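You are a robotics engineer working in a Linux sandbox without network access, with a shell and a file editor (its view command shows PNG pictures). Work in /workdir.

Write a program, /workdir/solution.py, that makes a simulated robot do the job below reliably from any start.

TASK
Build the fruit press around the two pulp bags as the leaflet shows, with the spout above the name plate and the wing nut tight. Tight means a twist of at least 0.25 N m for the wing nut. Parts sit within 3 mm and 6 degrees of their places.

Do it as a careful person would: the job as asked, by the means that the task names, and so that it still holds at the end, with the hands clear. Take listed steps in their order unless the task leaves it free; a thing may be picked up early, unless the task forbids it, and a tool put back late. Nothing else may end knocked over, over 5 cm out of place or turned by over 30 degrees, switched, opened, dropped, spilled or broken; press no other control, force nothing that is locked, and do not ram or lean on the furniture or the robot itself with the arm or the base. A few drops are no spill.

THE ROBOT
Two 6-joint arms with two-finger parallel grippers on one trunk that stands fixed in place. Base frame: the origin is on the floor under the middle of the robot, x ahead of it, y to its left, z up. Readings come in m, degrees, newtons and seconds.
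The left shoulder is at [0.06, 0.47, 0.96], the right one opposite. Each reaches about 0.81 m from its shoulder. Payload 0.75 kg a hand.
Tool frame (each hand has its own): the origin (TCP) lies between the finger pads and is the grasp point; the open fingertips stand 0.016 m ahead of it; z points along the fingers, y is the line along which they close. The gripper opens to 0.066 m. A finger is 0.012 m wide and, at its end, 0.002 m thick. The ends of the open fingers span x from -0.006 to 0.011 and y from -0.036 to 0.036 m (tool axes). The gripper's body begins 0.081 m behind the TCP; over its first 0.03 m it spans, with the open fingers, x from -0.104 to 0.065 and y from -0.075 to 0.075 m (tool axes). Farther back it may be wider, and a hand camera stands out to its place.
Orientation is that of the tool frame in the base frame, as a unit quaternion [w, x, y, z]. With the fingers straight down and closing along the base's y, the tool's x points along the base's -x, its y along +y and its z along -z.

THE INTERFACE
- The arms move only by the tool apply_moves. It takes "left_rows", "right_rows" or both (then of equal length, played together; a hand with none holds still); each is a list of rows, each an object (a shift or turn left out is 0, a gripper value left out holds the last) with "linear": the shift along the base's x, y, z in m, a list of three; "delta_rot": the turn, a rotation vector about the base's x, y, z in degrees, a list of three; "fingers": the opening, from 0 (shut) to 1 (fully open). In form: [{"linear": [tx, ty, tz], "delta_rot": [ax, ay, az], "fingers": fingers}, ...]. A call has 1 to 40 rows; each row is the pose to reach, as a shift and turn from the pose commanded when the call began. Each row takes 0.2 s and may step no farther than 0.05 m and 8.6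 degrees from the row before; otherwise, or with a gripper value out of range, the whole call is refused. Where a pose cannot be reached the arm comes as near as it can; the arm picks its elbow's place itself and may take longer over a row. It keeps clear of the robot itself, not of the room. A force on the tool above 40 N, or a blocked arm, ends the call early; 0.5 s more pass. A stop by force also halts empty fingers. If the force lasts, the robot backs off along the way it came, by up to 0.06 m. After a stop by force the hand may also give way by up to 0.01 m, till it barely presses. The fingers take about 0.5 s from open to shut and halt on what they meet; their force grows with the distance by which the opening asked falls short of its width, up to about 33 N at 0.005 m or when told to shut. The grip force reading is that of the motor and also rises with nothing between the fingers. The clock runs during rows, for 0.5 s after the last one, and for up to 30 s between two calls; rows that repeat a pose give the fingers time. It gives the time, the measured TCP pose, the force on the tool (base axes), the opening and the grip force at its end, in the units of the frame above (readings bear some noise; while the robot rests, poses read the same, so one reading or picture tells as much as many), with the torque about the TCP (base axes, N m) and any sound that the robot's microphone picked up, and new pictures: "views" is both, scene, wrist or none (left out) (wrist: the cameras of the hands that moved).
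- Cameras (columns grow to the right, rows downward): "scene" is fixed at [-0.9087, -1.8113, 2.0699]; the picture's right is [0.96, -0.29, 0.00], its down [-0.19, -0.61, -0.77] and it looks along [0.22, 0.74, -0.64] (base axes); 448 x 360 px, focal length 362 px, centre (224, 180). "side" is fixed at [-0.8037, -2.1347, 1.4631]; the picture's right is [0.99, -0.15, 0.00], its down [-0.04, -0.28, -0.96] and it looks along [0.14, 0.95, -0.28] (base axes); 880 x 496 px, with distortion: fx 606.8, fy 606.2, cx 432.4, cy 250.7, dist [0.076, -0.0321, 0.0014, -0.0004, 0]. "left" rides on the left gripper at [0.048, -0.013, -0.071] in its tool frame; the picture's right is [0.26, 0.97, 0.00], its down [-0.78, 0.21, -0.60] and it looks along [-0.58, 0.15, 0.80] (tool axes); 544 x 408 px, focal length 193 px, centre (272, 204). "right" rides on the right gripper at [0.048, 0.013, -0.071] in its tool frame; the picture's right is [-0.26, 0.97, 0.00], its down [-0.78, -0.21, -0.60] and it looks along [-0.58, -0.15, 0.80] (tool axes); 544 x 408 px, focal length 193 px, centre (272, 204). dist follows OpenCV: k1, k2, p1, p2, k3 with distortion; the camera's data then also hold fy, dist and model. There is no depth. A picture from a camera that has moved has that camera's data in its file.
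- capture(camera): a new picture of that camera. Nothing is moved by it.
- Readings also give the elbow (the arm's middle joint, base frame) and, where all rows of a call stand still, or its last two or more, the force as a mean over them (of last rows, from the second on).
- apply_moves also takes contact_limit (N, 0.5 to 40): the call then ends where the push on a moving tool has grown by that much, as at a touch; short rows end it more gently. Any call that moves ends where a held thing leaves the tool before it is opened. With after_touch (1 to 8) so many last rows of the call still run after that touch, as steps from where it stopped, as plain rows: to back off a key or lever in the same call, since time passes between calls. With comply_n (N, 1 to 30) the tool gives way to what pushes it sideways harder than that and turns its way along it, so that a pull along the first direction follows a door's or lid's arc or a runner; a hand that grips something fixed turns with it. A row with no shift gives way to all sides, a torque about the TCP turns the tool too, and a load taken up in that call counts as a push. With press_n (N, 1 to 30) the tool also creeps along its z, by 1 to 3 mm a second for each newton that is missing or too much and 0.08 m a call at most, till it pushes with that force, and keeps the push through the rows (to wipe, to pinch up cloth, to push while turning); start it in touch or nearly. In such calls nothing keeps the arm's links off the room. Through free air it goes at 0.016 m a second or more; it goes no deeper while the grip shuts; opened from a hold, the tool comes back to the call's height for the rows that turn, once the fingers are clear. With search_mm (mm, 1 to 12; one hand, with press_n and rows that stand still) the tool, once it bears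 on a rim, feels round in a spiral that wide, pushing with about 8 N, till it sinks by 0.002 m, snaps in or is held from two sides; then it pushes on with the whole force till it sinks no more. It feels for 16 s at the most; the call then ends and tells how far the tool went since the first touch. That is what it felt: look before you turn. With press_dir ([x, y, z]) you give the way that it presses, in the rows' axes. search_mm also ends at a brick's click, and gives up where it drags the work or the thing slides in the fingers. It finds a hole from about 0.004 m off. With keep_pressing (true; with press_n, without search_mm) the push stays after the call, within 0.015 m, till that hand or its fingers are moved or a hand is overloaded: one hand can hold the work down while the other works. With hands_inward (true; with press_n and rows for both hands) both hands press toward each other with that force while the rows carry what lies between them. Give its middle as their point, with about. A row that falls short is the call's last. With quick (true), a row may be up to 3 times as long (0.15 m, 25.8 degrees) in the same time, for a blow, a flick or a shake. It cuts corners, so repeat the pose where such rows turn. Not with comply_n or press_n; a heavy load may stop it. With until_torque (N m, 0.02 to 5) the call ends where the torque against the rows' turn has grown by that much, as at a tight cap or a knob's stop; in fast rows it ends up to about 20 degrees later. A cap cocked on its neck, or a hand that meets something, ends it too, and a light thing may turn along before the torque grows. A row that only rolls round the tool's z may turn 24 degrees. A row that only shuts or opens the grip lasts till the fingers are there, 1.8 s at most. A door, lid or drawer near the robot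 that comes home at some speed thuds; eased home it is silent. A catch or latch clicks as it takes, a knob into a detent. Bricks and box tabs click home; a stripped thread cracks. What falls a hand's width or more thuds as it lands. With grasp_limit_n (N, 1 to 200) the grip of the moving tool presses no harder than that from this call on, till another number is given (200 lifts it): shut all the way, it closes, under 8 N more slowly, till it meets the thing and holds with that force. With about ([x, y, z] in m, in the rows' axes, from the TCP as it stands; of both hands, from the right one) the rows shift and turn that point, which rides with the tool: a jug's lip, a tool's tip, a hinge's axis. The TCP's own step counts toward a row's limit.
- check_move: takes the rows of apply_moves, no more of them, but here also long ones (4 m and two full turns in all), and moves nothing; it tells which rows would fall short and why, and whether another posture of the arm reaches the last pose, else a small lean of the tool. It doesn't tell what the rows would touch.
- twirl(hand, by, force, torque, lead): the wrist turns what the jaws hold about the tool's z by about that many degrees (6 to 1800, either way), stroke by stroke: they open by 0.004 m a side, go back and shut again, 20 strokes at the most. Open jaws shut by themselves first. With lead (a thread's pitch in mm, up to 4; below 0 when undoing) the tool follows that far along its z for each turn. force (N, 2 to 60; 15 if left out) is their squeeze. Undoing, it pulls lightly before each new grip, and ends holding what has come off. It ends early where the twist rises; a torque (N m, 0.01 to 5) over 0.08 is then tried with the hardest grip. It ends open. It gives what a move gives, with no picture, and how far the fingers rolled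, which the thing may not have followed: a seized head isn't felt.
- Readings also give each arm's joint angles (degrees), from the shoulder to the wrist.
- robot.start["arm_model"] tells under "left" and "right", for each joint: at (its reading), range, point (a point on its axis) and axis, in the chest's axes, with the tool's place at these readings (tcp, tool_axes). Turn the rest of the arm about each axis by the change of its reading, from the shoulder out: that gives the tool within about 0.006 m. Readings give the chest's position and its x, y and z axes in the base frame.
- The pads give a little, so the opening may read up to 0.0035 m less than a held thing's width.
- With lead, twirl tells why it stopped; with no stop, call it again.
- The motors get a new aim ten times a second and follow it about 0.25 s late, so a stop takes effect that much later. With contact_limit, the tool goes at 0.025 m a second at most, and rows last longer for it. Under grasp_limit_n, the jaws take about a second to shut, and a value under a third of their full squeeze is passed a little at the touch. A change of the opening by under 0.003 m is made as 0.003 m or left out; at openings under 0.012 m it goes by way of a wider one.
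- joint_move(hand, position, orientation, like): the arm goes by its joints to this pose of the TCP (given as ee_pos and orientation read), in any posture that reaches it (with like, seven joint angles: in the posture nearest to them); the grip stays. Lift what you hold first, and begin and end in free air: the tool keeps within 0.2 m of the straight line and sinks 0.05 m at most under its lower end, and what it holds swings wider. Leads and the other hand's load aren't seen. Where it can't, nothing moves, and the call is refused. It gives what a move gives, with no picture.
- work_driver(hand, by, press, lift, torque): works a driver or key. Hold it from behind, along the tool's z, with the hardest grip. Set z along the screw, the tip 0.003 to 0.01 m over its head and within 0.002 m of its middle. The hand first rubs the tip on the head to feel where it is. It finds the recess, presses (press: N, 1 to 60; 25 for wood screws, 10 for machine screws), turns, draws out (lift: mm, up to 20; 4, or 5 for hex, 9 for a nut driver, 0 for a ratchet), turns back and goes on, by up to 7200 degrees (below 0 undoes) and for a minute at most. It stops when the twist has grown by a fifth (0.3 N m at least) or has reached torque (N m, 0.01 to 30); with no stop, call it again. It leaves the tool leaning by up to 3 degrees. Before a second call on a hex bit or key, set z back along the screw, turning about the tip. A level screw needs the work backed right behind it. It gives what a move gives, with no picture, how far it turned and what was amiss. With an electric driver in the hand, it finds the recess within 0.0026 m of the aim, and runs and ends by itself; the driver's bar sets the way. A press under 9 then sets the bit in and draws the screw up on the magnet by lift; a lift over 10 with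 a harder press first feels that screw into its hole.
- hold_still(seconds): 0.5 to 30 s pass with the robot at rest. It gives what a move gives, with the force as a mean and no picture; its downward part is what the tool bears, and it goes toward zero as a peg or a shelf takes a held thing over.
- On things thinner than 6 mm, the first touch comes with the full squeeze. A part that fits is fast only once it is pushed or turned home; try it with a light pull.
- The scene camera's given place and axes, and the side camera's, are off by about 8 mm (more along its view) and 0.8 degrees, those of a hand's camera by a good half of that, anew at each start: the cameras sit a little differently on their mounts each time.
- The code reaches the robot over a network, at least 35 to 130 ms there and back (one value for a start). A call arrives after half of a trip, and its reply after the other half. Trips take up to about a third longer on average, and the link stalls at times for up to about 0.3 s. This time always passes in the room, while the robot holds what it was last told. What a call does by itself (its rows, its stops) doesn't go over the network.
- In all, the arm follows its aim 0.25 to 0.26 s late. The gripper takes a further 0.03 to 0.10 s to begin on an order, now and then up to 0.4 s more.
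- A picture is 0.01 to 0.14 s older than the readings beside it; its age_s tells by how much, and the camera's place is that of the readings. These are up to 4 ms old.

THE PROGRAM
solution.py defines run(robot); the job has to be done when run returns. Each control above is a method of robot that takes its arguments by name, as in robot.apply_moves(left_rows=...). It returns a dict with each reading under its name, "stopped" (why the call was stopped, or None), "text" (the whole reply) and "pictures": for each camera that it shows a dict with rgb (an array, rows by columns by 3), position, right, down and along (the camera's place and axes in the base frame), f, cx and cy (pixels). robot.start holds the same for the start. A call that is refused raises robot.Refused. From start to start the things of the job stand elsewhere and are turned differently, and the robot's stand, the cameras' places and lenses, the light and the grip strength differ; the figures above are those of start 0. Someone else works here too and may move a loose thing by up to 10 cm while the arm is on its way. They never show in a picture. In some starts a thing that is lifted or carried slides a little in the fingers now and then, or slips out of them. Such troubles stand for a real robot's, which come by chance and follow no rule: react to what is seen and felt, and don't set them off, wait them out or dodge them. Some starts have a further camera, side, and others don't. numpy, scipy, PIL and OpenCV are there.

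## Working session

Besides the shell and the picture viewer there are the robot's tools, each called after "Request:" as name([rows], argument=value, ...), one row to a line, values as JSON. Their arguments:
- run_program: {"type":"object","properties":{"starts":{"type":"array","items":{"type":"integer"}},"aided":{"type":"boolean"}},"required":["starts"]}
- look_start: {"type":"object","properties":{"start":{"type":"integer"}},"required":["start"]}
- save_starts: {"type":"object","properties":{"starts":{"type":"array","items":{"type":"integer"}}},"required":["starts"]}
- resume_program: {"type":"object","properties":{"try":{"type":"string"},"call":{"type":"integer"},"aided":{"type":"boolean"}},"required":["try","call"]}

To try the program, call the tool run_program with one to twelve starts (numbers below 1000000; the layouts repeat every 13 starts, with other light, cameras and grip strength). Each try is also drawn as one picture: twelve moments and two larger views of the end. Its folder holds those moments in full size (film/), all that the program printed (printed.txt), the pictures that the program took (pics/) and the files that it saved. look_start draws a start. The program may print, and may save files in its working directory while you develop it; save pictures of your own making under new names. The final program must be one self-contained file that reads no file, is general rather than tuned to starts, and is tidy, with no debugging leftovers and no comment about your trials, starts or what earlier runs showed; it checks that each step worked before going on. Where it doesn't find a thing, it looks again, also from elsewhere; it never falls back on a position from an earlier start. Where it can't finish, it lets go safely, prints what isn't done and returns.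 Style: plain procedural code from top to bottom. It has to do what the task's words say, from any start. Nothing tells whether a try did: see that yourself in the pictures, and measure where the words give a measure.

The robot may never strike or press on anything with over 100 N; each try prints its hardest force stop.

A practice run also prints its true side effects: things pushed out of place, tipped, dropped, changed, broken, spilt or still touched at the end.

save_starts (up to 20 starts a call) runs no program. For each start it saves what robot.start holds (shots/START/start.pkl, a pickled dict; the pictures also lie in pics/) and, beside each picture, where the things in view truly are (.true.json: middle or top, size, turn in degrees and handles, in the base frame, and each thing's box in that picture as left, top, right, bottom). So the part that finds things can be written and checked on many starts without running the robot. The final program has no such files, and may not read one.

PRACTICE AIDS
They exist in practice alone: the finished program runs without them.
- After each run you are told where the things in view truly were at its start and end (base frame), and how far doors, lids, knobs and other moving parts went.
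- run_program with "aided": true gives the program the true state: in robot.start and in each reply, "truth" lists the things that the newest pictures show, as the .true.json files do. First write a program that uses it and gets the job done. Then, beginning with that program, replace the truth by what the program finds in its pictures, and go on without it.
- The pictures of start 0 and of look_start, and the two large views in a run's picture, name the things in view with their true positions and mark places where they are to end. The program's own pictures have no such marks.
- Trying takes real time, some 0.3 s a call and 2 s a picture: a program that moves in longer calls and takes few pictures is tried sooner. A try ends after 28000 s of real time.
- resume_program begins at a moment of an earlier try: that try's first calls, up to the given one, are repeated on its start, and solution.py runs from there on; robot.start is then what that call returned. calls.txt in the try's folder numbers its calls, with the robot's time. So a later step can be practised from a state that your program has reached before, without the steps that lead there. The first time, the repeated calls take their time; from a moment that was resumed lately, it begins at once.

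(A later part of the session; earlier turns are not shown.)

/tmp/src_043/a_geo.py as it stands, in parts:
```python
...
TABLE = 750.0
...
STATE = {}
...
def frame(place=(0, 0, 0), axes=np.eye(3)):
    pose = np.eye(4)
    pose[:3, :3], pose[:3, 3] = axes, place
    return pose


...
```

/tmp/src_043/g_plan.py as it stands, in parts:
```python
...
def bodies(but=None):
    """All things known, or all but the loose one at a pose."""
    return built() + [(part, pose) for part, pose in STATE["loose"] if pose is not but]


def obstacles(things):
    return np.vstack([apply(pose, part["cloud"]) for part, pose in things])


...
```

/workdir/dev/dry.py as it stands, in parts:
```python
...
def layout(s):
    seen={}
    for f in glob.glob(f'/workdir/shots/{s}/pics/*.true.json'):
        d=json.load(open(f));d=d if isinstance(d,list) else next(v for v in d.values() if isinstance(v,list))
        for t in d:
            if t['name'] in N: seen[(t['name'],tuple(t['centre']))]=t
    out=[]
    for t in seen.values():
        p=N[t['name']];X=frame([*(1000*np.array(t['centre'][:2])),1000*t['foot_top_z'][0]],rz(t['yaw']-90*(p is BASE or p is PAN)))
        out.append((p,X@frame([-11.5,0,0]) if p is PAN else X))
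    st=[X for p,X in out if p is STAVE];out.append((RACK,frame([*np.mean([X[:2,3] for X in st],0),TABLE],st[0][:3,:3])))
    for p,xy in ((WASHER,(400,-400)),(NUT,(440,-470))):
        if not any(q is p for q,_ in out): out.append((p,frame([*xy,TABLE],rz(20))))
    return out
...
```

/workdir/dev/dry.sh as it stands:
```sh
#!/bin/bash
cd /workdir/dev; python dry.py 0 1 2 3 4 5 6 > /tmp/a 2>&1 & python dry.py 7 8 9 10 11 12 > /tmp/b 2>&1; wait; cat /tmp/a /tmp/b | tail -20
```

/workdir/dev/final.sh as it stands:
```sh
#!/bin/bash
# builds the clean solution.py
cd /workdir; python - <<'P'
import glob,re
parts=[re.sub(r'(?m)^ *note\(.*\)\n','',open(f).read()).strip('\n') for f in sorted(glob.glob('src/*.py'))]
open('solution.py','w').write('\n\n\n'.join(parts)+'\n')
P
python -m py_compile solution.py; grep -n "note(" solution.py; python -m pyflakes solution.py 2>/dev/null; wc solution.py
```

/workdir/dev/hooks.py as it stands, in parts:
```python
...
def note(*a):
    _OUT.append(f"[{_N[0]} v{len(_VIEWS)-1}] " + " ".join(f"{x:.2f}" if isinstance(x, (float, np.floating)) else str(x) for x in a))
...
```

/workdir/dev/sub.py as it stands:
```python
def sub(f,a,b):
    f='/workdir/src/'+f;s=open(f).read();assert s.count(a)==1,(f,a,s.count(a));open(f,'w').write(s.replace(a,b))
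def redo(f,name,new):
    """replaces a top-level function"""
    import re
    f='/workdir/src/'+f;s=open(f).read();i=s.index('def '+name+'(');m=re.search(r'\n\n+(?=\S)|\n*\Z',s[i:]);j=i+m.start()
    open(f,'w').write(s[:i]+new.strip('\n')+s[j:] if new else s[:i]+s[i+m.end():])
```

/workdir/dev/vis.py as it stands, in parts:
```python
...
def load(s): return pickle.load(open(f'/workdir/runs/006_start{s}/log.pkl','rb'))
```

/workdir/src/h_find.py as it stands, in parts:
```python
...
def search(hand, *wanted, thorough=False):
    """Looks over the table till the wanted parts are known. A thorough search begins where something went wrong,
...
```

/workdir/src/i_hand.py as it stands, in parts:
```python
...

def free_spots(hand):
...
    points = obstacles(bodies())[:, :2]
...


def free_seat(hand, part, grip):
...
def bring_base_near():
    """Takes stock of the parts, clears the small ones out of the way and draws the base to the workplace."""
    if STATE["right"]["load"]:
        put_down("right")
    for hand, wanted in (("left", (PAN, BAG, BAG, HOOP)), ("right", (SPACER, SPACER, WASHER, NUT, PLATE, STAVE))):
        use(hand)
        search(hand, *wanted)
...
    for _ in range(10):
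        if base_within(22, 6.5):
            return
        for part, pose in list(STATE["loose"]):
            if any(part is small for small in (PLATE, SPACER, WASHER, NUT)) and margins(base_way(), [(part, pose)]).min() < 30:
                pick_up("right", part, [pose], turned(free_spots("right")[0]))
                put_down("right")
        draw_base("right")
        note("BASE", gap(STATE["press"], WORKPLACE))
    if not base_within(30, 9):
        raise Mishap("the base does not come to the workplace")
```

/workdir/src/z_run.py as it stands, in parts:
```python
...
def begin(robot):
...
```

```bash
cd /workdir; cat > /tmp/ed.py <<'E'
import sys; sys.path.insert(0,'/workdir/dev')
from sub import sub, redo
redo('i_hand.py','free_spots','''
def free_spots(hand):
    """Places near a hand, the one with most room around it first. The table ends on the right,
    and is trusted only as far as things have been seen on it."""
    points = obstacles(bodies())[:, :2]
    across = np.arange(-320, np.clip(STATE["table end"], -600, -360), -30) if hand == "right" else range(100, 340, 30)
    spots = [(x, y) for x in (270, 310, 350, 400, 450) for y in across]
    spots.sort(key=lambda spot: -min(120, np.linalg.norm(points - spot, axis=1).min()))
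    return [frame([*spot, TABLE]) for spot in spots]
''')
sub('i_hand.py','''        search(hand, *wanted)
    for _ in range(10):''','''        search(hand, *wanted)
    STATE["table end"] = STATE["table end"] or obstacles(bodies())[:, 1].min()
    for _ in range(10):''')
E
python - <<'E'
s=open('/tmp/ed.py').read()
s=s.replace('''STATE["table end"] = STATE["table end"] or obstacles(bodies())[:, 1].min()''','''STATE.setdefault("table end", obstacles(bodies())[:, 1].min())''')
s+='''sub('z_run.py',"""def begin(robot):
""","""def begin(robot):
    STATE.clear()
""")
'''
open('/tmp/ed.py','w').write(s)
E
grep -c "table end" src/i_hand.py; python /tmp/ed.py; grep -n "table end" src/*.py; sed -n 30,80p dev/dry.py | cut -c1-220
```

```text
0
src/i_hand.py:78:    """Places near a hand, the one with most room around it first. The table ends on the right,
src/i_hand.py:81:    across = np.arange(-320, np.clip(STATE["table end"], -600, -360), -30) if hand == "right" else range(100, 340, 30)
src/i_hand.py:216:    STATE.setdefault("table end", obstacles(bodies())[:, 1].min())
        pts=obstacles(bodies());M['clear']=min([M.get('clear',99)]+[clearance(p,arm['opening'],pts) for p in P[::2]])
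    if M.get('clear',99)<M.get('c0',4): M['c0']=M['clear'];print('(',who[1:4],M['clear'].round(1),min(bodies(),key=lambda b:min(clearance(p,arm['opening'],obstacles([b])) for p in P))[0]['name'],np.argmin([clearance(p,ar
    if who[1]=='haul': path[-1]=path[-1].copy();path[-1][0]=arm['angles'][0]+(path[-1][0]-arm['angles'][0])/4
    arm['aim']=arm['angles']=path[-1];STATE['reply']={'stopped':None,'time':0};return True
_c=off.close_on
def fclose(hand,part,w): M["w"]=w;_c(hand,part,w)
off.close_on=fclose;off.send=fsend;off.look=lambda h:{"hand":h,"tool":tool_pose(h),"camera":tool_pose(h)@mount(h)}
off.sight_press=lambda *a:None
off.fit=off.refine=lambda v,p,g,*a,**k:{'pose':g.copy(),'merit':.8,'sharpness':.8}
def fnote(*a):
    if a[0]=='room':
        if 'room' in M: print('regrip',len(STATE['built']),round(M['room'],1),end=' ')
        M['room']=a[1]
    if a[0]=='GRIP': print(f'{a[1]}x{a[2]-1}',end=' ')
    if a[0]=='MISHAP':
        fr=[f for f,_ in traceback.walk_tb(sys.exc_info()[2])];l=fr[-1].f_locals
        print('!!',a[1],[f.f_code.co_name for f in fr[-4:-1]],*([motor_angles(l['hand'],g).astype(int) for g in l['goals']] if 'goals' in l and 'start' in l else []),end=' ')
off.note=fnote;off.back_off=lambda r:None;off.TRIES=1
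_at=off.attainable
def at(h,p,H):
    r=_at(h,p,H)
    if r<H and sys._getframe(1).f_code.co_name=='fetch': print(f'h{r}',end=' ')
    return r
off.attainable=at
_cg=off.choose_grip
def cg(hand,part,*a):
    r=_cg(hand,part,*a);G=part['grips']+[g for g,_ in part.get('makeshifts',())];i=next(i for i,g in enumerate(G) if g is r[1])
    if part is BAG or i>=len(part['grips']): print(f"{part['name'][:1]}{i}/{r[3]:.0f}",end=' ')
    return r
off.choose_grip=cg
for s in map(int,sys.argv[1:]):
    reset();L=layout(s);STATE.update(robot=type('R',(),{'Refused':KeyError}),loose=[t for t in L if t[0] is not BASE],press=[X for p,X in L if p is BASE][0],built=[(BASE,frame())],busy='right',brought=False)
    for h in HANDS: q=motor_angles(h,frame([380,SHOULDER[h][1],1030],DOWN));STATE[h].update(load=None,troubles=[],aim=q,angles=q,opening=66)
    R=[];print(s,end=': ')
    for st in STEPS[1:-1]:
        M.clear()
        try: persist(*st)
        except RuntimeError: print(st[0],end=' ');break
        R.append(dict(M))
    for k,f in (('room',min),('clear',min),('lim',min),('sing',min),('step',max)):
        c=[(r[k],STEPS[i+1][0]) for i,r in enumerate(R) if k in r]
        if c: v,n=f(c);print(f'{k} {v:.1f} {n};',end=' ')
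    print('t',int(sum(r.get('rows',0) for r in R)*.2))
```

```bash
cd /workdir/dev; sed -i "s/'merit':.8,'sharpness':.8}/'merit':.8,'sharpness':.8,'evidence':9}/" dry.py; python - <<'E'
s=open('dry.py').read()
if '_fs=' not in s:
    s=s.replace("for s in map(int,sys.argv[1:]):","_fs=off.free_seat\ndef fs(*a):\n    r=_fs(*a);print('@%s%d,%d'%(a[1]['name'][:2],*r[:2,3]),end=' ');return r\noff.free_seat=fs\nfor s in map(int,sys.argv[1:]):")
    open('dry.py','w').write(s)
E
timeout 560 bash dry.sh | cut -c1-260
```

```text
0: @sp270,-320 @sp270,-470 s255x2 k270x3 k180x6 k180x2 p2/47 p2/47 room 2.2 pulp bag; clear 11.3 pan; lim 5.9 stave; sing 20.8 stave; step 7.0 stave; t 1398
1: @sp270,-320 @sp270,-470 s255x2 k270x6 k270x4 p0/47 p2/47 room 2.6 stave; clear 10.1 stave; lim 5.9 stave; sing 19.6 pulp bag; step 7.0 stave; t 1373
2: @sp270,-320 s255x2 k270x6 s215x2 k180x2 p1/47 p11/48 @pu270,100 p0/47 regrip 3 0.8 room 2.6 stave; clear 11.3 base; lim 5.9 stave; sing 18.0 stave; step 6.9 pulp bag; t 1422
3: @sp270,-320 s240x2 k270x6 k270x2 k180x4 p1/47 p9/48 @pu270,130 p1/47 regrip 3 1.7 room 2.6 stave; clear 11.3 pan; lim 5.9 pulp bag; sing 15.9 stave; step 6.9 pulp bag; t 1428
4: @sp270,-320 s255x2 k270x6 k270x2 p0/47 p3/47 room 2.6 stave; clear 5.4 base; lim 5.9 stave; sing 17.0 pulp bag; step 7.0 stave; t 1338
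5: @sp270,-320 @sp270,-470 k270x6 k270x4 p0/47 p0/47 room 2.6 stave; clear 11.3 pan; lim 5.9 stave; sing 19.0 pulp bag; step 7.0 stave; t 1347
6: @sp270,-320 s255x2 k270x6 k270x3 p0/47 p1/47 room 2.6 stave; clear 9.5 stave; lim 5.9 stave; sing 16.5 stave; step 7.0 pulp bag; t 1337
7: @sp270,-320 k270x6 k270x2 p0/47 p0/47 room 2.6 stave; clear 10.7 stave; lim 5.9 stave; sing 18.4 stave; step 6.7 stave; t 1296
8: @sp270,-320 s255x2 k270x6 p0/47 p2/47 room 2.6 stave; clear 11.3 pan; lim 5.9 stave; sing 20.1 stave; step 6.9 hoop; t 1280
9: @sp270,-320 @sp270,-470 k270x6 k270x5 p2/47 p2/47 room 2.6 stave; clear 7.2 base; lim 5.0 base; sing 16.3 stave; step 6.9 stave; t 1321
10: @sp270,-470 k270x6 k270x2 p0/47 p0/47 room 2.6 stave; clear 11.3 pan; lim 5.9 stave; sing 17.8 pulp bag; step 6.9 hoop; t 1302
11: @sp270,-320 s215x2 s255x2 k270x6 s215x2 s215x2 p1/47 p1/47 room 2.6 stave; clear 12.8 base; lim 3.2 pan; sing 16.0 base; step 6.7 pulp bag; t 1438
12: @sp270,-320 k270x6 k270x2 p2/47 p2/47 room 2.6 stave; clear 10.0 stave; lim 5.9 stave; sing 19.5 stave; step 6.6 stave; t 1275
```

```bash
cd /workdir/dev; sed 's/((WASHER,(400,-400)),(NUT,(440,-470)))/((WASHER,(394,-197)),(NUT,(405,-320)))/' dry.py > dry0.py; python dry0.py 0 2>&1 | cut -c1-300; cd ..; dev/final.sh
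```

```text
0: @sp270,-410 @sp310,-320 @wa350,-440 s255x2 k270x3 k180x6 k180x2 p2/47 p2/47 room 2.2 pulp bag; clear 11.1 base; lim 5.9 stave; sing 20.8 stave; step 7.0 stave; t 1436
 1717 10883 83992 solution.py
```

```bash
cd /workdir; grep -c "table end" solution.py; grep -c "note(" solution.py; df -h /workdir | tail -1
```

```text
3
0
/dev/vda        252G   12G   70G  15% /
```

Request:
run_program(starts=[115,116,117,118,119,120,121,122,123,124,130,143])

```text
start 115: the program ran to its end; ended at 3102 s after 1087 calls; force stops 0; side effects: none; picture: runs/045_start115/film.png
truly, at the start (base frame, m): press base middle [0.577, -0.181, 0.851], turned -78.0 degrees; juice pan middle [0.541, 0.009, 0.763], turned -92.0 degrees; pulp bag middle [0.665, 0.178, 0.781], turned 12.0 degrees; pulp bag middle [0.653, 0.237, 0.781], turned 12.0 degrees; basket stave middle [0.573, -0.328, 0.798], turned -85.0 degrees; basket stave middle [0.577, -0.38, 0.798], turned -85.0 degrees; basket stave middle [0.582, -0.432, 0.798], turned -85.0 degrees; basket stave middle [0.586, -0.484, 0.798], turned -85.0 degrees; basket stave middle [0.629, -0.323, 0.798], turned -85.0 degrees; basket stave middle [0.633, -0.375, 0.798], turned -85.0 degrees; basket stave middle [0.638, -0.427, 0.798], turned -85.0 degrees; basket stave middle [0.642, -0.479, 0.798], turned -85.0 degrees; basket hoop middle [0.375, 0.186, 0.758], turned -73.0 degrees; pressing plate middle [0.494, -0.623, 0.765], turned -121.0 degrees; spacer block middle [0.501, -0.325, 0.759], turned -92.0 degrees; spacer block middle [0.49, -0.455, 0.759], turned -109.0 degrees
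truly, at the end (base frame, m): press base middle [0.333, -0.131, 0.851], turned -102.0 degrees; juice pan middle [0.321, -0.129, 0.795], turned -103.0 degrees; pulp bag middle [0.309, -0.126, 0.826], turned -104.0 degrees; pulp bag middle [0.353, -0.138, 0.826], turned -104.0 degrees; basket stave middle [0.284, -0.121, 0.829], turned -103.0 degrees; basket stave middle [0.343, -0.084, 0.829], turned 168.0 degrees; basket stave middle [0.374, -0.105, 0.829], turned 122.0 degrees; basket stave middle [0.306, -0.09, 0.829], turned -147.0 degrees; basket stave middle [0.358, -0.173, 0.829], turned 32.0 degrees; basket stave middle [0.29, -0.158, 0.829], turned -58.0 degrees; basket stave middle [0.321, -0.179, 0.829], turned -13.0 degrees; basket stave middle [0.38, -0.142, 0.829], turned 77.0 degrees; basket hoop middle [0.332, -0.133, 0.866], turned 2.0 degrees; pressing plate middle [0.333, -0.131, 0.868], turned -44.0 degrees; spacer block middle [0.333, -0.131, 0.892], turned -45.0 degrees; spacer block middle [0.333, -0.131, 0.91], turned -46.0 degrees
The wing nut is down on the washer, tightened with 0.45 N m.
The press is built.

start 116: the program ran to its end; ended at 2904 s after 1041 calls; force stops 0; side effects: none; picture: runs/045_start116/film.png
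truly, at the start (base frame, m): press base middle [0.486, -0.086, 0.851], turned -98.0 degrees; juice pan middle [0.475, 0.121, 0.763], turned -89.0 degrees; pulp bag middle [0.637, 0.3, 0.781], turned -7.0 degrees; pulp bag middle [0.645, 0.36, 0.781], turned -7.0 degrees; basket stave middle [0.578, -0.234, 0.798], turned -88.0 degrees; basket stave middle [0.58, -0.286, 0.798], turned -88.0 degrees; basket stave middle [0.581, -0.338, 0.798], turned -88.0 degrees; basket stave middle [0.583, -0.39, 0.798], turned -88.0 degrees; basket stave middle [0.634, -0.232, 0.798], turned -88.0 degrees; basket stave middle [0.636, -0.284, 0.798], turned -88.0 degrees; basket stave middle [0.637, -0.336, 0.798], turned -88.0 degrees; basket stave middle [0.639, -0.388, 0.798], turned -88.0 degrees; basket hoop middle [0.466, 0.297, 0.758], turned -110.0 degrees; pressing plate middle [0.552, -0.491, 0.765], turned -106.0 degrees; spacer block middle [0.472, -0.232, 0.759], turned -113.0 degrees; spacer block middle [0.507, -0.349, 0.759], turned -86.0 degrees
truly, at the end (base frame, m): press base middle [0.358, -0.113, 0.851], turned -106.0 degrees; juice pan middle [0.347, -0.11, 0.795], turned -107.0 degrees; pulp bag middle [0.379, -0.12, 0.826], turned -107.0 degrees; pulp bag middle [0.336, -0.108, 0.826], turned -106.0 degrees; basket stave middle [0.335, -0.07, 0.829], turned -151.0 degrees; basket stave middle [0.405, -0.126, 0.829], turned 74.0 degrees; basket stave middle [0.372, -0.067, 0.829], turned 164.0 degrees; basket stave middle [0.401, -0.09, 0.829], turned 118.0 degrees; basket stave middle [0.315, -0.136, 0.829], turned -62.0 degrees; basket stave middle [0.344, -0.16, 0.829], turned -17.0 degrees; basket stave middle [0.311, -0.099, 0.829], turned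 -106.0 degrees; basket stave middle [0.381, -0.157, 0.829], turned 29.0 degrees; basket hoop middle [0.357, -0.114, 0.866], turned -68.0 degrees; pressing plate middle [0.359, -0.113, 0.868], turned -47.0 degrees; spacer block middle [0.358, -0.113, 0.892], turned -70.0 degrees; spacer block middle [0.359, -0.112, 0.91], turned -49.0 degrees
Mishap at the pulp bag: the pulp bag does not sit at its place.
The wing nut is down on the washer, tightened with 0.47 N m.
The press is built.

start 117: the program ran to its end; ended at 3180 s after 1132 calls; force stops 1, the hardest at 41 N; side effects: none; picture: runs/045_start117/film.png
truly, at the start (base frame, m): press base middle [0.547, 0.023, 0.851], turned -88.0 degrees; juice pan middle [0.541, 0.205, 0.763], turned -86.0 degrees; pulp bag middle [0.634, 0.364, 0.781], turned -2.0 degrees; pulp bag middle [0.636, 0.424, 0.781], turned -2.0 degrees; basket stave middle [0.557, -0.141, 0.798], turned -71.0 degrees; basket stave middle [0.574, -0.19, 0.798], turned -71.0 degrees; basket stave middle [0.591, -0.239, 0.798], turned -71.0 degrees; basket stave middle [0.607, -0.288, 0.798], turned -71.0 degrees; basket stave middle [0.611, -0.123, 0.798], turned -71.0 degrees; basket stave middle [0.627, -0.172, 0.798], turned -71.0 degrees; basket stave middle [0.644, -0.221, 0.798], turned -71.0 degrees; basket stave middle [0.66, -0.271, 0.798], turned -71.0 degrees; basket hoop middle [0.46, 0.425, 0.758], turned -72.0 degrees; pressing plate middle [0.496, -0.42, 0.765], turned -75.0 degrees; spacer block middle [0.484, -0.102, 0.759], turned -88.0 degrees; spacer block middle [0.484, -0.171, 0.759], turned -106.0 degrees
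truly, at the end (base frame, m): press base middle [0.345, -0.107, 0.851], turned -104.0 degrees; juice pan middle [0.334, -0.105, 0.795], turned -104.0 degrees; pulp bag middle [0.323, -0.101, 0.826], turned -105.0 degrees; pulp bag middle [0.366, -0.114, 0.826], turned -105.0 degrees; basket stave middle [0.32, -0.066, 0.829], turned -149.0 degrees; basket stave middle [0.392, -0.119, 0.829], turned 76.0 degrees; basket stave middle [0.357, -0.06, 0.829], turned 166.0 degrees; basket stave middle [0.387, -0.082, 0.829], turned 120.0 degrees; basket stave middle [0.304, -0.132, 0.829], turned -59.0 degrees; basket stave middle [0.333, -0.155, 0.829], turned -14.0 degrees; basket stave middle [0.298, -0.095, 0.829], turned -104.0 degrees; basket stave middle [0.37, -0.149, 0.829], turned 31.0 degrees; basket hoop middle [0.345, -0.107, 0.866], turned 137.0 degrees; pressing plate middle [0.345, -0.106, 0.868], turned -28.0 degrees; spacer block middle [0.346, -0.107, 0.91], turned -85.0 degrees; spacer block middle [0.346, -0.106, 0.892], turned -100.0 degrees
Mishap at the tightening: the wing nut is not seen upright on the spindle.
Mishap at the tightening: stopped in row 4 (right hand): the force on the tool passed its limit at 41 N (the readings are from after the stop).
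The wing nut is down on the washer, tightened with 0.45 N m.
The press is built.

start 118: the program ran to its end; ended at 2843 s after 1013 calls; force stops 0; side effects: none; picture: runs/045_start118/film.png
truly, at the start (base frame, m): press base middle [0.578, -0.07, 0.851], turned -91.0 degrees; juice pan middle [0.482, 0.125, 0.763], turned -85.0 degrees; pulp bag middle [0.646, 0.23, 0.781], turned -3.0 degrees; pulp bag middle [0.649, 0.29, 0.781], turned -3.0 degrees; basket stave middle [0.583, -0.232, 0.798], turned -91.0 degrees; basket stave middle [0.581, -0.284, 0.798], turned -91.0 degrees; basket stave middle [0.58, -0.336, 0.798], turned -91.0 degrees; basket stave middle [0.579, -0.388, 0.798], turned -91.0 degrees; basket stave middle [0.638, -0.233, 0.798], turned -91.0 degrees; basket stave middle [0.637, -0.285, 0.798], turned -91.0 degrees; basket stave middle [0.636, -0.337, 0.798], turned -91.0 degrees; basket stave middle [0.635, -0.389, 0.798], turned -91.0 degrees; basket hoop middle [0.499, 0.311, 0.758], turned -76.0 degrees; pressing plate middle [0.489, -0.489, 0.765], turned -83.0 degrees; spacer block middle [0.369, -0.181, 0.759], turned -90.0 degrees; spacer block middle [0.465, -0.229, 0.759], turned -84.0 degrees
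truly, at the end (base frame, m): press base middle [0.334, -0.117, 0.851], turned -106.0 degrees; juice pan middle [0.323, -0.115, 0.795], turned -106.0 degrees; pulp bag middle [0.313, -0.11, 0.826], turned -108.0 degrees; pulp bag middle [0.356, -0.123, 0.826], turned -107.0 degrees; basket stave middle [0.31, -0.075, 0.829], turned -151.0 degrees; basket stave middle [0.381, -0.131, 0.829], turned 74.0 degrees; basket stave middle [0.347, -0.071, 0.829], turned 164.0 degrees; basket stave middle [0.377, -0.094, 0.829], turned 119.0 degrees; basket stave middle [0.291, -0.141, 0.829], turned -61.0 degrees; basket stave middle [0.321, -0.165, 0.829], turned -17.0 degrees; basket stave middle [0.287, -0.104, 0.829], turned -106.0 degrees; basket stave middle [0.358, -0.161, 0.829], turned 29.0 degrees; basket hoop middle [0.333, -0.118, 0.866], turned 148.0 degrees; pressing plate middle [0.334, -0.117, 0.868], turned -23.0 degrees; spacer block middle [0.334, -0.117, 0.91], turned -79.0 degrees; spacer block middle [0.334, -0.117, 0.892], turned -51.0 degrees
The wing nut is down on the washer, tightened with 0.54 N m.
The press is built.

start 119: the program ran to its end; ended at 2720 s after 983 calls; force stops 0; side effects: none; picture: runs/045_start119/film.png
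truly, at the start (base frame, m): press base middle [0.517, -0.158, 0.851], turned -88.0 degrees; juice pan middle [0.503, 0.026, 0.763], turned -85.0 degrees; pulp bag middle [0.661, 0.065, 0.781], turned 2.0 degrees; pulp bag middle [0.66, 0.125, 0.781], turned 2.0 degrees; basket stave middle [0.557, -0.305, 0.798], turned -72.0 degrees; basket stave middle [0.573, -0.354, 0.798], turned -72.0 degrees; basket stave middle [0.589, -0.404, 0.798], turned -72.0 degrees; basket stave middle [0.605, -0.454, 0.798], turned -72.0 degrees; basket stave middle [0.611, -0.288, 0.798], turned -72.0 degrees; basket stave middle [0.626, -0.337, 0.798], turned -72.0 degrees; basket stave middle [0.642, -0.387, 0.798], turned -72.0 degrees; basket stave middle [0.658, -0.437, 0.798], turned -72.0 degrees; basket hoop middle [0.412, 0.208, 0.758], turned -79.0 degrees; pressing plate middle [0.552, -0.591, 0.765], turned -64.0 degrees; spacer block middle [0.459, -0.336, 0.759], turned -87.0 degrees; spacer block middle [0.374, -0.297, 0.759], turned -59.0 degrees
truly, at the end (base frame, m): press base middle [0.32, -0.129, 0.851], turned -106.0 degrees; juice pan middle [0.31, -0.127, 0.795], turned -107.0 degrees; pulp bag middle [0.298, -0.124, 0.826], turned -107.0 degrees; pulp bag middle [0.34, -0.137, 0.826], turned -108.0 degrees; basket stave middle [0.364, -0.107, 0.829], turned 118.0 degrees; basket stave middle [0.334, -0.084, 0.829], turned 163.0 degrees; basket stave middle [0.368, -0.145, 0.829], turned 73.0 degrees; basket stave middle [0.297, -0.087, 0.829], turned -152.0 degrees; basket stave middle [0.343, -0.174, 0.829], turned 28.0 degrees; basket stave middle [0.274, -0.115, 0.829], turned -107.0 degrees; basket stave middle [0.306, -0.177, 0.829], turned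 -17.0 degrees; basket stave middle [0.278, -0.154, 0.829], turned -62.0 degrees; basket hoop middle [0.32, -0.131, 0.866], turned 169.0 degrees; pressing plate middle [0.321, -0.129, 0.868], turned 9.0 degrees; spacer block middle [0.321, -0.13, 0.91], turned -46.0 degrees; spacer block middle [0.321, -0.13, 0.892], turned -14.0 degrees
The wing nut is down on the washer, tightened with 0.50 N m.
The press is built.

start 120: the program ran to its end; ended at 3247 s after 1143 calls; force stops 0; side effects: none; picture: runs/045_start120/film.png
truly, at the start (base frame, m): press base middle [0.561, -0.191, 0.851], turned -86.0 degrees; juice pan middle [0.506, 0.014, 0.763], turned -88.0 degrees; pulp bag middle [0.711, 0.178, 0.781], turned 14.0 degrees; pulp bag middle [0.696, 0.236, 0.781], turned 14.0 degrees; basket stave middle [0.564, -0.336, 0.798], turned -89.0 degrees; basket stave middle [0.565, -0.388, 0.798], turned -89.0 degrees; basket stave middle [0.566, -0.44, 0.798], turned -89.0 degrees; basket stave middle [0.567, -0.492, 0.798], turned -89.0 degrees; basket stave middle [0.62, -0.335, 0.798], turned -89.0 degrees; basket stave middle [0.621, -0.387, 0.798], turned -89.0 degrees; basket stave middle [0.622, -0.439, 0.798], turned -89.0 degrees; basket stave middle [0.623, -0.491, 0.798], turned -89.0 degrees; basket hoop middle [0.419, 0.235, 0.758], turned -88.0 degrees; pressing plate middle [0.537, -0.585, 0.765], turned -79.0 degrees; spacer block middle [0.402, -0.247, 0.759], turned -91.0 degrees; spacer block middle [0.49, -0.349, 0.759], turned -91.0 degrees
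truly, at the end (base frame, m): press base middle [0.326, -0.138, 0.851], turned -100.0 degrees; juice pan middle [0.314, -0.136, 0.795], turned -100.0 degrees; pulp bag middle [0.303, -0.135, 0.826], turned -101.0 degrees; pulp bag middle [0.346, -0.143, 0.826], turned -102.0 degrees; basket stave middle [0.354, -0.179, 0.829], turned 35.0 degrees; basket stave middle [0.298, -0.098, 0.829], turned -145.0 degrees; basket stave middle [0.366, -0.11, 0.829], turned 125.0 degrees; basket stave middle [0.335, -0.09, 0.829], turned 170.0 degrees; basket stave middle [0.373, -0.146, 0.829], turned 80.0 degrees; basket stave middle [0.285, -0.167, 0.829], turned -55.0 degrees; basket stave middle [0.277, -0.129, 0.829], turned -101.0 degrees; basket stave middle [0.317, -0.186, 0.829], turned -10.0 degrees; basket hoop middle [0.326, -0.138, 0.866], turned 155.0 degrees; pressing plate middle [0.326, -0.139, 0.868], turned -16.0 degrees; spacer block middle [0.327, -0.138, 0.892], turned -70.0 degrees; spacer block middle [0.326, -0.139, 0.91], turned -57.0 degrees
Mishap at the pan: the pan is not where it was.
The wing nut is down on the washer, tightened with 0.47 N m.
The press is built.

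start 121: the program ran to its end; ended at 2663 s after 966 calls; force stops 0; side effects: none; picture: runs/045_start121/film.png
truly, at the start (base frame, m): press base middle [0.542, -0.063, 0.851], turned -80.0 degrees; juice pan middle [0.505, 0.146, 0.763], turned -90.0 degrees; pulp bag middle [0.65, 0.245, 0.781], turned 0.0 degrees; pulp bag middle [0.65, 0.305, 0.781], turned 0.0 degrees; basket stave middle [0.557, -0.22, 0.798], turned -87.0 degrees; basket stave middle [0.56, -0.272, 0.798], turned -87.0 degrees; basket stave middle [0.563, -0.324, 0.798], turned -87.0 degrees; basket stave middle [0.566, -0.376, 0.798], turned -87.0 degrees; basket stave middle [0.613, -0.217, 0.798], turned -87.0 degrees; basket stave middle [0.616, -0.269, 0.798], turned -87.0 degrees; basket stave middle [0.619, -0.321, 0.798], turned -87.0 degrees; basket stave middle [0.622, -0.373, 0.798], turned -87.0 degrees; basket hoop middle [0.515, 0.334, 0.758], turned -87.0 degrees; pressing plate middle [0.603, -0.534, 0.765], turned -56.0 degrees; spacer block middle [0.473, -0.211, 0.759], turned -102.0 degrees; spacer block middle [0.455, -0.322, 0.759], turned -70.0 degrees
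truly, at the end (base frame, m): press base middle [0.344, -0.113, 0.851], turned -99.0 degrees; juice pan middle [0.333, -0.111, 0.795], turned -99.0 degrees; pulp bag middle [0.321, -0.109, 0.826], turned -100.0 degrees; pulp bag middle [0.368, -0.117, 0.826], turned -100.0 degrees; basket stave middle [0.316, -0.074, 0.829], turned -144.0 degrees; basket stave middle [0.393, -0.121, 0.829], turned 81.0 degrees; basket stave middle [0.352, -0.065, 0.829], turned 171.0 degrees; basket stave middle [0.383, -0.084, 0.829], turned 126.0 degrees; basket stave middle [0.305, -0.142, 0.829], turned -54.0 degrees; basket stave middle [0.337, -0.162, 0.829], turned -9.0 degrees; basket stave middle [0.295, -0.105, 0.829], turned -99.0 degrees; basket stave middle [0.374, -0.153, 0.829], turned 36.0 degrees; basket hoop middle [0.344, -0.114, 0.866], turned -97.0 degrees; pressing plate middle [0.345, -0.112, 0.868], turned 13.0 degrees; spacer block middle [0.345, -0.112, 0.892], turned -81.0 degrees; spacer block middle [0.344, -0.112, 0.91], turned -33.0 degrees
The wing nut is down on the washer, tightened with 0.50 N m.
The press is built.

start 122: the program ran to its end; ended at 3284 s after 1174 calls; force stops 0; side effects: none; picture: runs/045_start122/film.png
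truly, at the start (base frame, m): press base middle [0.523, -0.067, 0.851], turned -84.0 degrees; juice pan middle [0.545, 0.111, 0.763], turned -90.0 degrees; pulp bag middle [0.648, 0.262, 0.781], turned 6.0 degrees; pulp bag middle [0.642, 0.321, 0.781], turned 6.0 degrees; basket stave middle [0.591, -0.237, 0.798], turned -97.0 degrees; basket stave middle [0.585, -0.288, 0.798], turned -97.0 degrees; basket stave middle [0.578, -0.34, 0.798], turned -97.0 degrees; basket stave middle [0.572, -0.392, 0.798], turned -97.0 degrees; basket stave middle [0.647, -0.244, 0.798], turned -97.0 degrees; basket stave middle [0.64, -0.295, 0.798], turned -97.0 degrees; basket stave middle [0.634, -0.347, 0.798], turned -97.0 degrees; basket stave middle [0.628, -0.398, 0.798], turned -97.0 degrees; basket hoop middle [0.48, 0.294, 0.758], turned -67.0 degrees; pressing plate middle [0.532, -0.521, 0.765], turned -66.0 degrees; spacer block middle [0.384, -0.112, 0.759], turned -69.0 degrees; spacer block middle [0.38, -0.203, 0.759], turned -86.0 degrees
truly, at the end (base frame, m): press base middle [0.33, -0.117, 0.851], turned -104.0 degrees; juice pan middle [0.319, -0.115, 0.795], turned -104.0 degrees; pulp bag middle [0.309, -0.111, 0.826], turned -104.0 degrees; pulp bag middle [0.351, -0.123, 0.826], turned -104.0 degrees; basket stave middle [0.355, -0.159, 0.829], turned 31.0 degrees; basket stave middle [0.378, -0.128, 0.829], turned 76.0 degrees; basket stave middle [0.342, -0.07, 0.829], turned 166.0 degrees; basket stave middle [0.372, -0.091, 0.829], turned 122.0 degrees; basket stave middle [0.289, -0.143, 0.829], turned -59.0 degrees; basket stave middle [0.319, -0.165, 0.829], turned -13.0 degrees; basket stave middle [0.282, -0.106, 0.829], turned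 -103.0 degrees; basket stave middle [0.305, -0.076, 0.829], turned -148.0 degrees; basket hoop middle [0.33, -0.117, 0.866], turned -38.0 degrees; pressing plate middle [0.33, -0.118, 0.868], turned -5.0 degrees; spacer block middle [0.331, -0.117, 0.91], turned -63.0 degrees; spacer block middle [0.331, -0.117, 0.892], turned -87.0 degrees
Mishap at the base: the spacer is not where it was.
The wing nut is down on the washer, tightened with 0.47 N m.
The press is built.

start 123: the program ran to its end; ended at 2863 s after 1029 calls; force stops 0; side effects: none; picture: runs/045_start123/film.png
truly, at the start (base frame, m): press base middle [0.561, -0.081, 0.851], turned -86.0 degrees; juice pan middle [0.504, 0.111, 0.763], turned -95.0 degrees; pulp bag middle [0.675, 0.288, 0.781], turned 24.0 degrees; pulp bag middle [0.65, 0.343, 0.781], turned 24.0 degrees; basket stave middle [0.572, -0.244, 0.798], turned -81.0 degrees; basket stave middle [0.58, -0.295, 0.798], turned -81.0 degrees; basket stave middle [0.588, -0.347, 0.798], turned -81.0 degrees; basket stave middle [0.596, -0.398, 0.798], turned -81.0 degrees; basket stave middle [0.627, -0.235, 0.798], turned -81.0 degrees; basket stave middle [0.635, -0.287, 0.798], turned -81.0 degrees; basket stave middle [0.643, -0.338, 0.798], turned -81.0 degrees; basket stave middle [0.651, -0.389, 0.798], turned -81.0 degrees; basket hoop middle [0.451, 0.297, 0.758], turned -125.0 degrees; pressing plate middle [0.533, -0.512, 0.765], turned -91.0 degrees; spacer block middle [0.383, -0.173, 0.759], turned -91.0 degrees; spacer block middle [0.454, -0.291, 0.759], turned -93.0 degrees
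truly, at the end (base frame, m): press base middle [0.331, -0.121, 0.851], turned -107.0 degrees; juice pan middle [0.321, -0.118, 0.795], turned -108.0 degrees; pulp bag middle [0.31, -0.113, 0.826], turned -109.0 degrees; pulp bag middle [0.354, -0.129, 0.826], turned -109.0 degrees; basket stave middle [0.31, -0.078, 0.829], turned -153.0 degrees; basket stave middle [0.379, -0.136, 0.829], turned 72.0 degrees; basket stave middle [0.347, -0.075, 0.829], turned 162.0 degrees; basket stave middle [0.375, -0.099, 0.829], turned 117.0 degrees; basket stave middle [0.288, -0.143, 0.829], turned -63.0 degrees; basket stave middle [0.317, -0.168, 0.829], turned -18.0 degrees; basket stave middle [0.285, -0.106, 0.829], turned -108.0 degrees; basket stave middle [0.354, -0.165, 0.829], turned 27.0 degrees; basket hoop middle [0.332, -0.122, 0.866], turned -71.0 degrees; pressing plate middle [0.332, -0.12, 0.868], turned -34.0 degrees; spacer block middle [0.332, -0.12, 0.892], turned -86.0 degrees; spacer block middle [0.332, -0.122, 0.91], turned -65.0 degrees
The wing nut is down on the washer, tightened with 0.45 N m.
The press is built.

start 124: the program ran to its end; ended at 2711 s after 967 calls; force stops 0; side effects: none; picture: runs/045_start124/film.png
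truly, at the start (base frame, m): press base middle [0.499, -0.091, 0.851], turned -88.0 degrees; juice pan middle [0.478, 0.117, 0.763], turned -113.0 degrees; pulp bag middle [0.654, 0.278, 0.781], turned 12.0 degrees; pulp bag middle [0.642, 0.336, 0.781], turned 12.0 degrees; basket stave middle [0.588, -0.23, 0.798], turned -79.0 degrees; basket stave middle [0.598, -0.281, 0.798], turned -79.0 degrees; basket stave middle [0.608, -0.332, 0.798], turned -79.0 degrees; basket stave middle [0.618, -0.383, 0.798], turned -79.0 degrees; basket stave middle [0.643, -0.219, 0.798], turned -79.0 degrees; basket stave middle [0.653, -0.27, 0.798], turned -79.0 degrees; basket stave middle [0.663, -0.321, 0.798], turned -79.0 degrees; basket stave middle [0.673, -0.372, 0.798], turned -79.0 degrees; basket hoop middle [0.48, 0.322, 0.758], turned -92.0 degrees; pressing plate middle [0.596, -0.482, 0.765], turned -87.0 degrees; spacer block middle [0.433, -0.218, 0.759], turned -83.0 degrees; spacer block middle [0.442, -0.331, 0.759], turned -101.0 degrees
truly, at the end (base frame, m): press base middle [0.335, -0.114, 0.851], turned -105.0 degrees; juice pan middle [0.324, -0.111, 0.795], turned -105.0 degrees; pulp bag middle [0.313, -0.107, 0.826], turned -106.0 degrees; pulp bag middle [0.356, -0.12, 0.826], turned -106.0 degrees; basket stave middle [0.311, -0.071, 0.829], turned -149.0 degrees; basket stave middle [0.382, -0.126, 0.829], turned 74.0 degrees; basket stave middle [0.348, -0.067, 0.829], turned 164.0 degrees; basket stave middle [0.377, -0.089, 0.829], turned 120.0 degrees; basket stave middle [0.293, -0.138, 0.829], turned -60.0 degrees; basket stave middle [0.323, -0.161, 0.829], turned -16.0 degrees; basket stave middle [0.288, -0.101, 0.829],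 turned -106.0 degrees; basket stave middle [0.36, -0.156, 0.829], turned 30.0 degrees; basket hoop middle [0.334, -0.113, 0.866], turned -77.0 degrees; pressing plate middle [0.336, -0.114, 0.868], turned -43.0 degrees; spacer block middle [0.335, -0.113, 0.892], turned -99.0 degrees; spacer block middle [0.335, -0.113, 0.91], turned -70.0 degrees
Mishap at the hoop: stopped in row 5 (left hand): the held thing left the tool.
The wing nut is down on the washer, tightened with 0.47 N m.
The press is built.

start 130: the program ran to its end; ended at 3080 s after 1109 calls; force stops 0; side effects: none; picture: runs/045_start130/film.png
truly, at the start (base frame, m): press base middle [0.547, 0.023, 0.851], turned -88.0 degrees; juice pan middle [0.541, 0.205, 0.763], turned -86.0 degrees; pulp bag middle [0.634, 0.364, 0.781], turned -2.0 degrees; pulp bag middle [0.636, 0.424, 0.781], turned -2.0 degrees; basket stave middle [0.557, -0.141, 0.798], turned -71.0 degrees; basket stave middle [0.574, -0.19, 0.798], turned -71.0 degrees; basket stave middle [0.591, -0.239, 0.798], turned -71.0 degrees; basket stave middle [0.607, -0.288, 0.798], turned -71.0 degrees; basket stave middle [0.611, -0.123, 0.798], turned -71.0 degrees; basket stave middle [0.627, -0.172, 0.798], turned -71.0 degrees; basket stave middle [0.644, -0.221, 0.798], turned -71.0 degrees; basket stave middle [0.66, -0.271, 0.798], turned -71.0 degrees; basket hoop middle [0.46, 0.425, 0.758], turned -72.0 degrees; pressing plate middle [0.496, -0.42, 0.765], turned -75.0 degrees; spacer block middle [0.484, -0.102, 0.759], turned -88.0 degrees; spacer block middle [0.484, -0.171, 0.759], turned -106.0 degrees
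truly, at the end (base frame, m): press base middle [0.33, -0.123, 0.851], turned -105.0 degrees; juice pan middle [0.319, -0.121, 0.795], turned -105.0 degrees; pulp bag middle [0.35, -0.13, 0.826], turned -107.0 degrees; pulp bag middle [0.308, -0.118, 0.826], turned -104.0 degrees; basket stave middle [0.305, -0.081, 0.829], turned -150.0 degrees; basket stave middle [0.377, -0.136, 0.829], turned 75.0 degrees; basket stave middle [0.343, -0.076, 0.829], turned 165.0 degrees; basket stave middle [0.372, -0.099, 0.829], turned 120.0 degrees; basket stave middle [0.288, -0.148, 0.829], turned -60.0 degrees; basket stave middle [0.317, -0.171, 0.829], turned -15.0 degrees; basket stave middle [0.282, -0.111, 0.829], turned -104.0 degrees; basket stave middle [0.354, -0.166, 0.829], turned 30.0 degrees; basket hoop middle [0.33, -0.124, 0.866], turned 137.0 degrees; pressing plate middle [0.33, -0.124, 0.868], turned -29.0 degrees; spacer block middle [0.331, -0.124, 0.91], turned -99.0 degrees; spacer block middle [0.33, -0.123, 0.892], turned -84.0 degrees
The wing nut is down on the washer, tightened with 0.52 N m.
The press is built.

start 143: the program ran to its end; ended at 1132 s after 397 calls; force stops 5, the hardest at 53 N; side effects: none; picture: runs/045_start143/film.png
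truly, at the start (base frame, m): press base middle [0.547, 0.023, 0.851], turned -88.0 degrees; juice pan middle [0.541, 0.205, 0.763], turned -86.0 degrees; pulp bag middle [0.634, 0.364, 0.781], turned -2.0 degrees; pulp bag middle [0.636, 0.424, 0.781], turned -2.0 degrees; basket stave middle [0.557, -0.141, 0.798], turned -71.0 degrees; basket stave middle [0.574, -0.19, 0.798], turned -71.0 degrees; basket stave middle [0.591, -0.239, 0.798], turned -71.0 degrees; basket stave middle [0.607, -0.288, 0.798], turned -71.0 degrees; basket stave middle [0.611, -0.123, 0.798], turned -71.0 degrees; basket stave middle [0.627, -0.172, 0.798], turned -71.0 degrees; basket stave middle [0.644, -0.221, 0.798], turned -71.0 degrees; basket stave middle [0.66, -0.271, 0.798], turned -71.0 degrees; basket hoop middle [0.46, 0.425, 0.758], turned -72.0 degrees; pressing plate middle [0.496, -0.42, 0.765], turned -75.0 degrees; spacer block middle [0.484, -0.102, 0.759], turned -88.0 degrees; spacer block middle [0.484, -0.171, 0.759], turned -106.0 degrees
truly, at the end (base frame, m): press base middle [0.332, -0.115, 0.851], turned -101.0 degrees; juice pan middle [0.322, -0.113, 0.795], turned -101.0 degrees; pulp bag middle [0.634, 0.364, 0.781], turned -2.0 degrees; pulp bag middle [0.352, -0.126, 0.826], turned -104.0 degrees; basket stave middle [0.557, -0.141, 0.798], turned -71.0 degrees; basket stave middle [0.574, -0.19, 0.798], turned -71.0 degrees; basket stave middle [0.591, -0.239, 0.798], turned -71.0 degrees; basket stave middle [0.607, -0.288, 0.798], turned -71.0 degrees; basket stave middle [0.611, -0.123, 0.798], turned -71.0 degrees; basket stave middle [0.627, -0.172, 0.798], turned -71.0 degrees; basket stave middle [0.644, -0.221, 0.798], turned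 -71.0 degrees; basket stave middle [0.66, -0.271, 0.798], turned -71.0 degrees; basket hoop middle [0.46, 0.425, 0.758], turned -72.0 degrees; pressing plate middle [0.496, -0.42, 0.765], turned -75.0 degrees; spacer block middle [0.272, -0.381, 0.759], turned -126.0 degrees; spacer block middle [0.352, -0.439, 0.759], turned -122.0 degrees
Mishap at the pulp bag: the pulp bag does not sit at its place.
Mishap at the pulp bag: stopped in row 7 (left hand): the force on the tool passed its limit at 52 N (the readings are from after the stop).
Mishap at the pulp bag: stopped in row 7 (left hand): the force on the tool passed its limit at 50 N (the readings are from after the stop).
Mishap at the pulp bag: stopped in row 7 (left hand): the force on the tool passed its limit at 53 N (the readings are from after the stop).
Mishap at the pulp bag: stopped in row 7 (left hand): the force on the tool passed its limit at 45 N (the readings are from after the stop).
Mishap at the pulp bag: stopped in row 7 (left hand): the force on the tool passed its limit at 51 N (the readings are from after the stop).
Gave up, as stopped in row 7 (left hand): the force on the tool passed its limit at 51 N (the readings are from after the stop); the commanded pose is now the measured one. Not done: pulp bag, pulp bag, stave, stave, stave, stave, stave, stave, stave, stave, check of the staves, hoop, check of the staves, pressing plate, spacer, spacer, washer, wing nut, tightening.
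```

```bash
cd /workdir; ls runs/045_start143/pics | grep png | tail -32 | tr '\n' ' '; echo; ls runs/045_start117/pics | grep png | tail -34 | tr '\n' ' '; echo; python - <<'E'
import json
d=json.load(open('/workdir/runs/045_start143/pics/000_left.json'));print({k:(v if len(str(v))<60 else '...') for k,v in d.items()})
E
cat > dev/sp.py <<'E'
"""sp.py RUN first last [box]: the program's own pictures as a sheet"""
import sys,glob,os
from PIL import Image,ImageDraw
run,a,b=sys.argv[1],int(sys.argv[2]),int(sys.argv[3])
box=tuple(map(int,sys.argv[4].split(','))) if len(sys.argv)>4 else (0,0,544,408)
F=sorted(glob.glob(f'/workdir/runs/{run}/pics/*.png'),key=lambda f:int(os.path.basename(f).split('_')[0]))
F=[f for f in F if a<=int(os.path.basename(f).split('_')[0])<=b]
n=4 if len(F)>6 else 3;W=1280//n;H=W*(box[3]-box[1])//(box[2]-box[0])
o=Image.new('RGB',(n*W,H*((len(F)+n-1)//n)))
for k,f in enumerate(F):
    im=Image.open(f).convert('RGB').crop(box).resize((W,H),Image.LANCZOS);ImageDraw.Draw(im).text((2,2),os.path.basename(f)[:-4],fill='lime');o.paste(im,(k%n*W,k//n*H))
o.save('/workdir/pics/a.png')
E
```

```text
170_right.png 187_right.png 191_right.png 210_right.png 214_right.png 232_right.png 236_right.png 253_right.png 258_right.png 275_right.png 280_left.png 285_left.png 293_left.png 304_left.png 314_left.png 319_left.png 329_left.png 338_left.png 344_left.png 352_left.png 357_left.png 366_left.png 376_left.png 382_left.png 387_left.png 393_left.png 399_left.png 405_left.png 414_left.png 424_left.png 433_left.png 443_left.png 
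798_right.png 801_right.png 807_right.png 812_right.png 815_right.png 818_right.png 821_right.png 825_right.png 830_left.png 837_left.png 847_left.png 853_left.png 857_left.png 865_left.png 870_left.png 874_left.png 877_left.png 882_right.png 885_right.png 892_right.png 902_right.png 911_right.png 914_right.png 921_right.png 929_right.png 938_right.png 943_right.png 953_right.png 963_right.png 972_right.png 975_right.png 982_right.png 991_right.png 999_right.png 
{'position': [0.3415, 0.1358, 1.0485], 'right': [-0.252, 0.9676, 0.0179], 'down': [0.785, 0.1935, 0.5885], 'along': [0.5659, 0.1624, -0.8083], 'f': 192.6, 'cx': 272.0, 'cy': 204.0, 'age_s': 0.035}
```

```bash
cd /workdir; python dev/sp.py 045_start143 330 443 && echo ok
```

```text
ok
```

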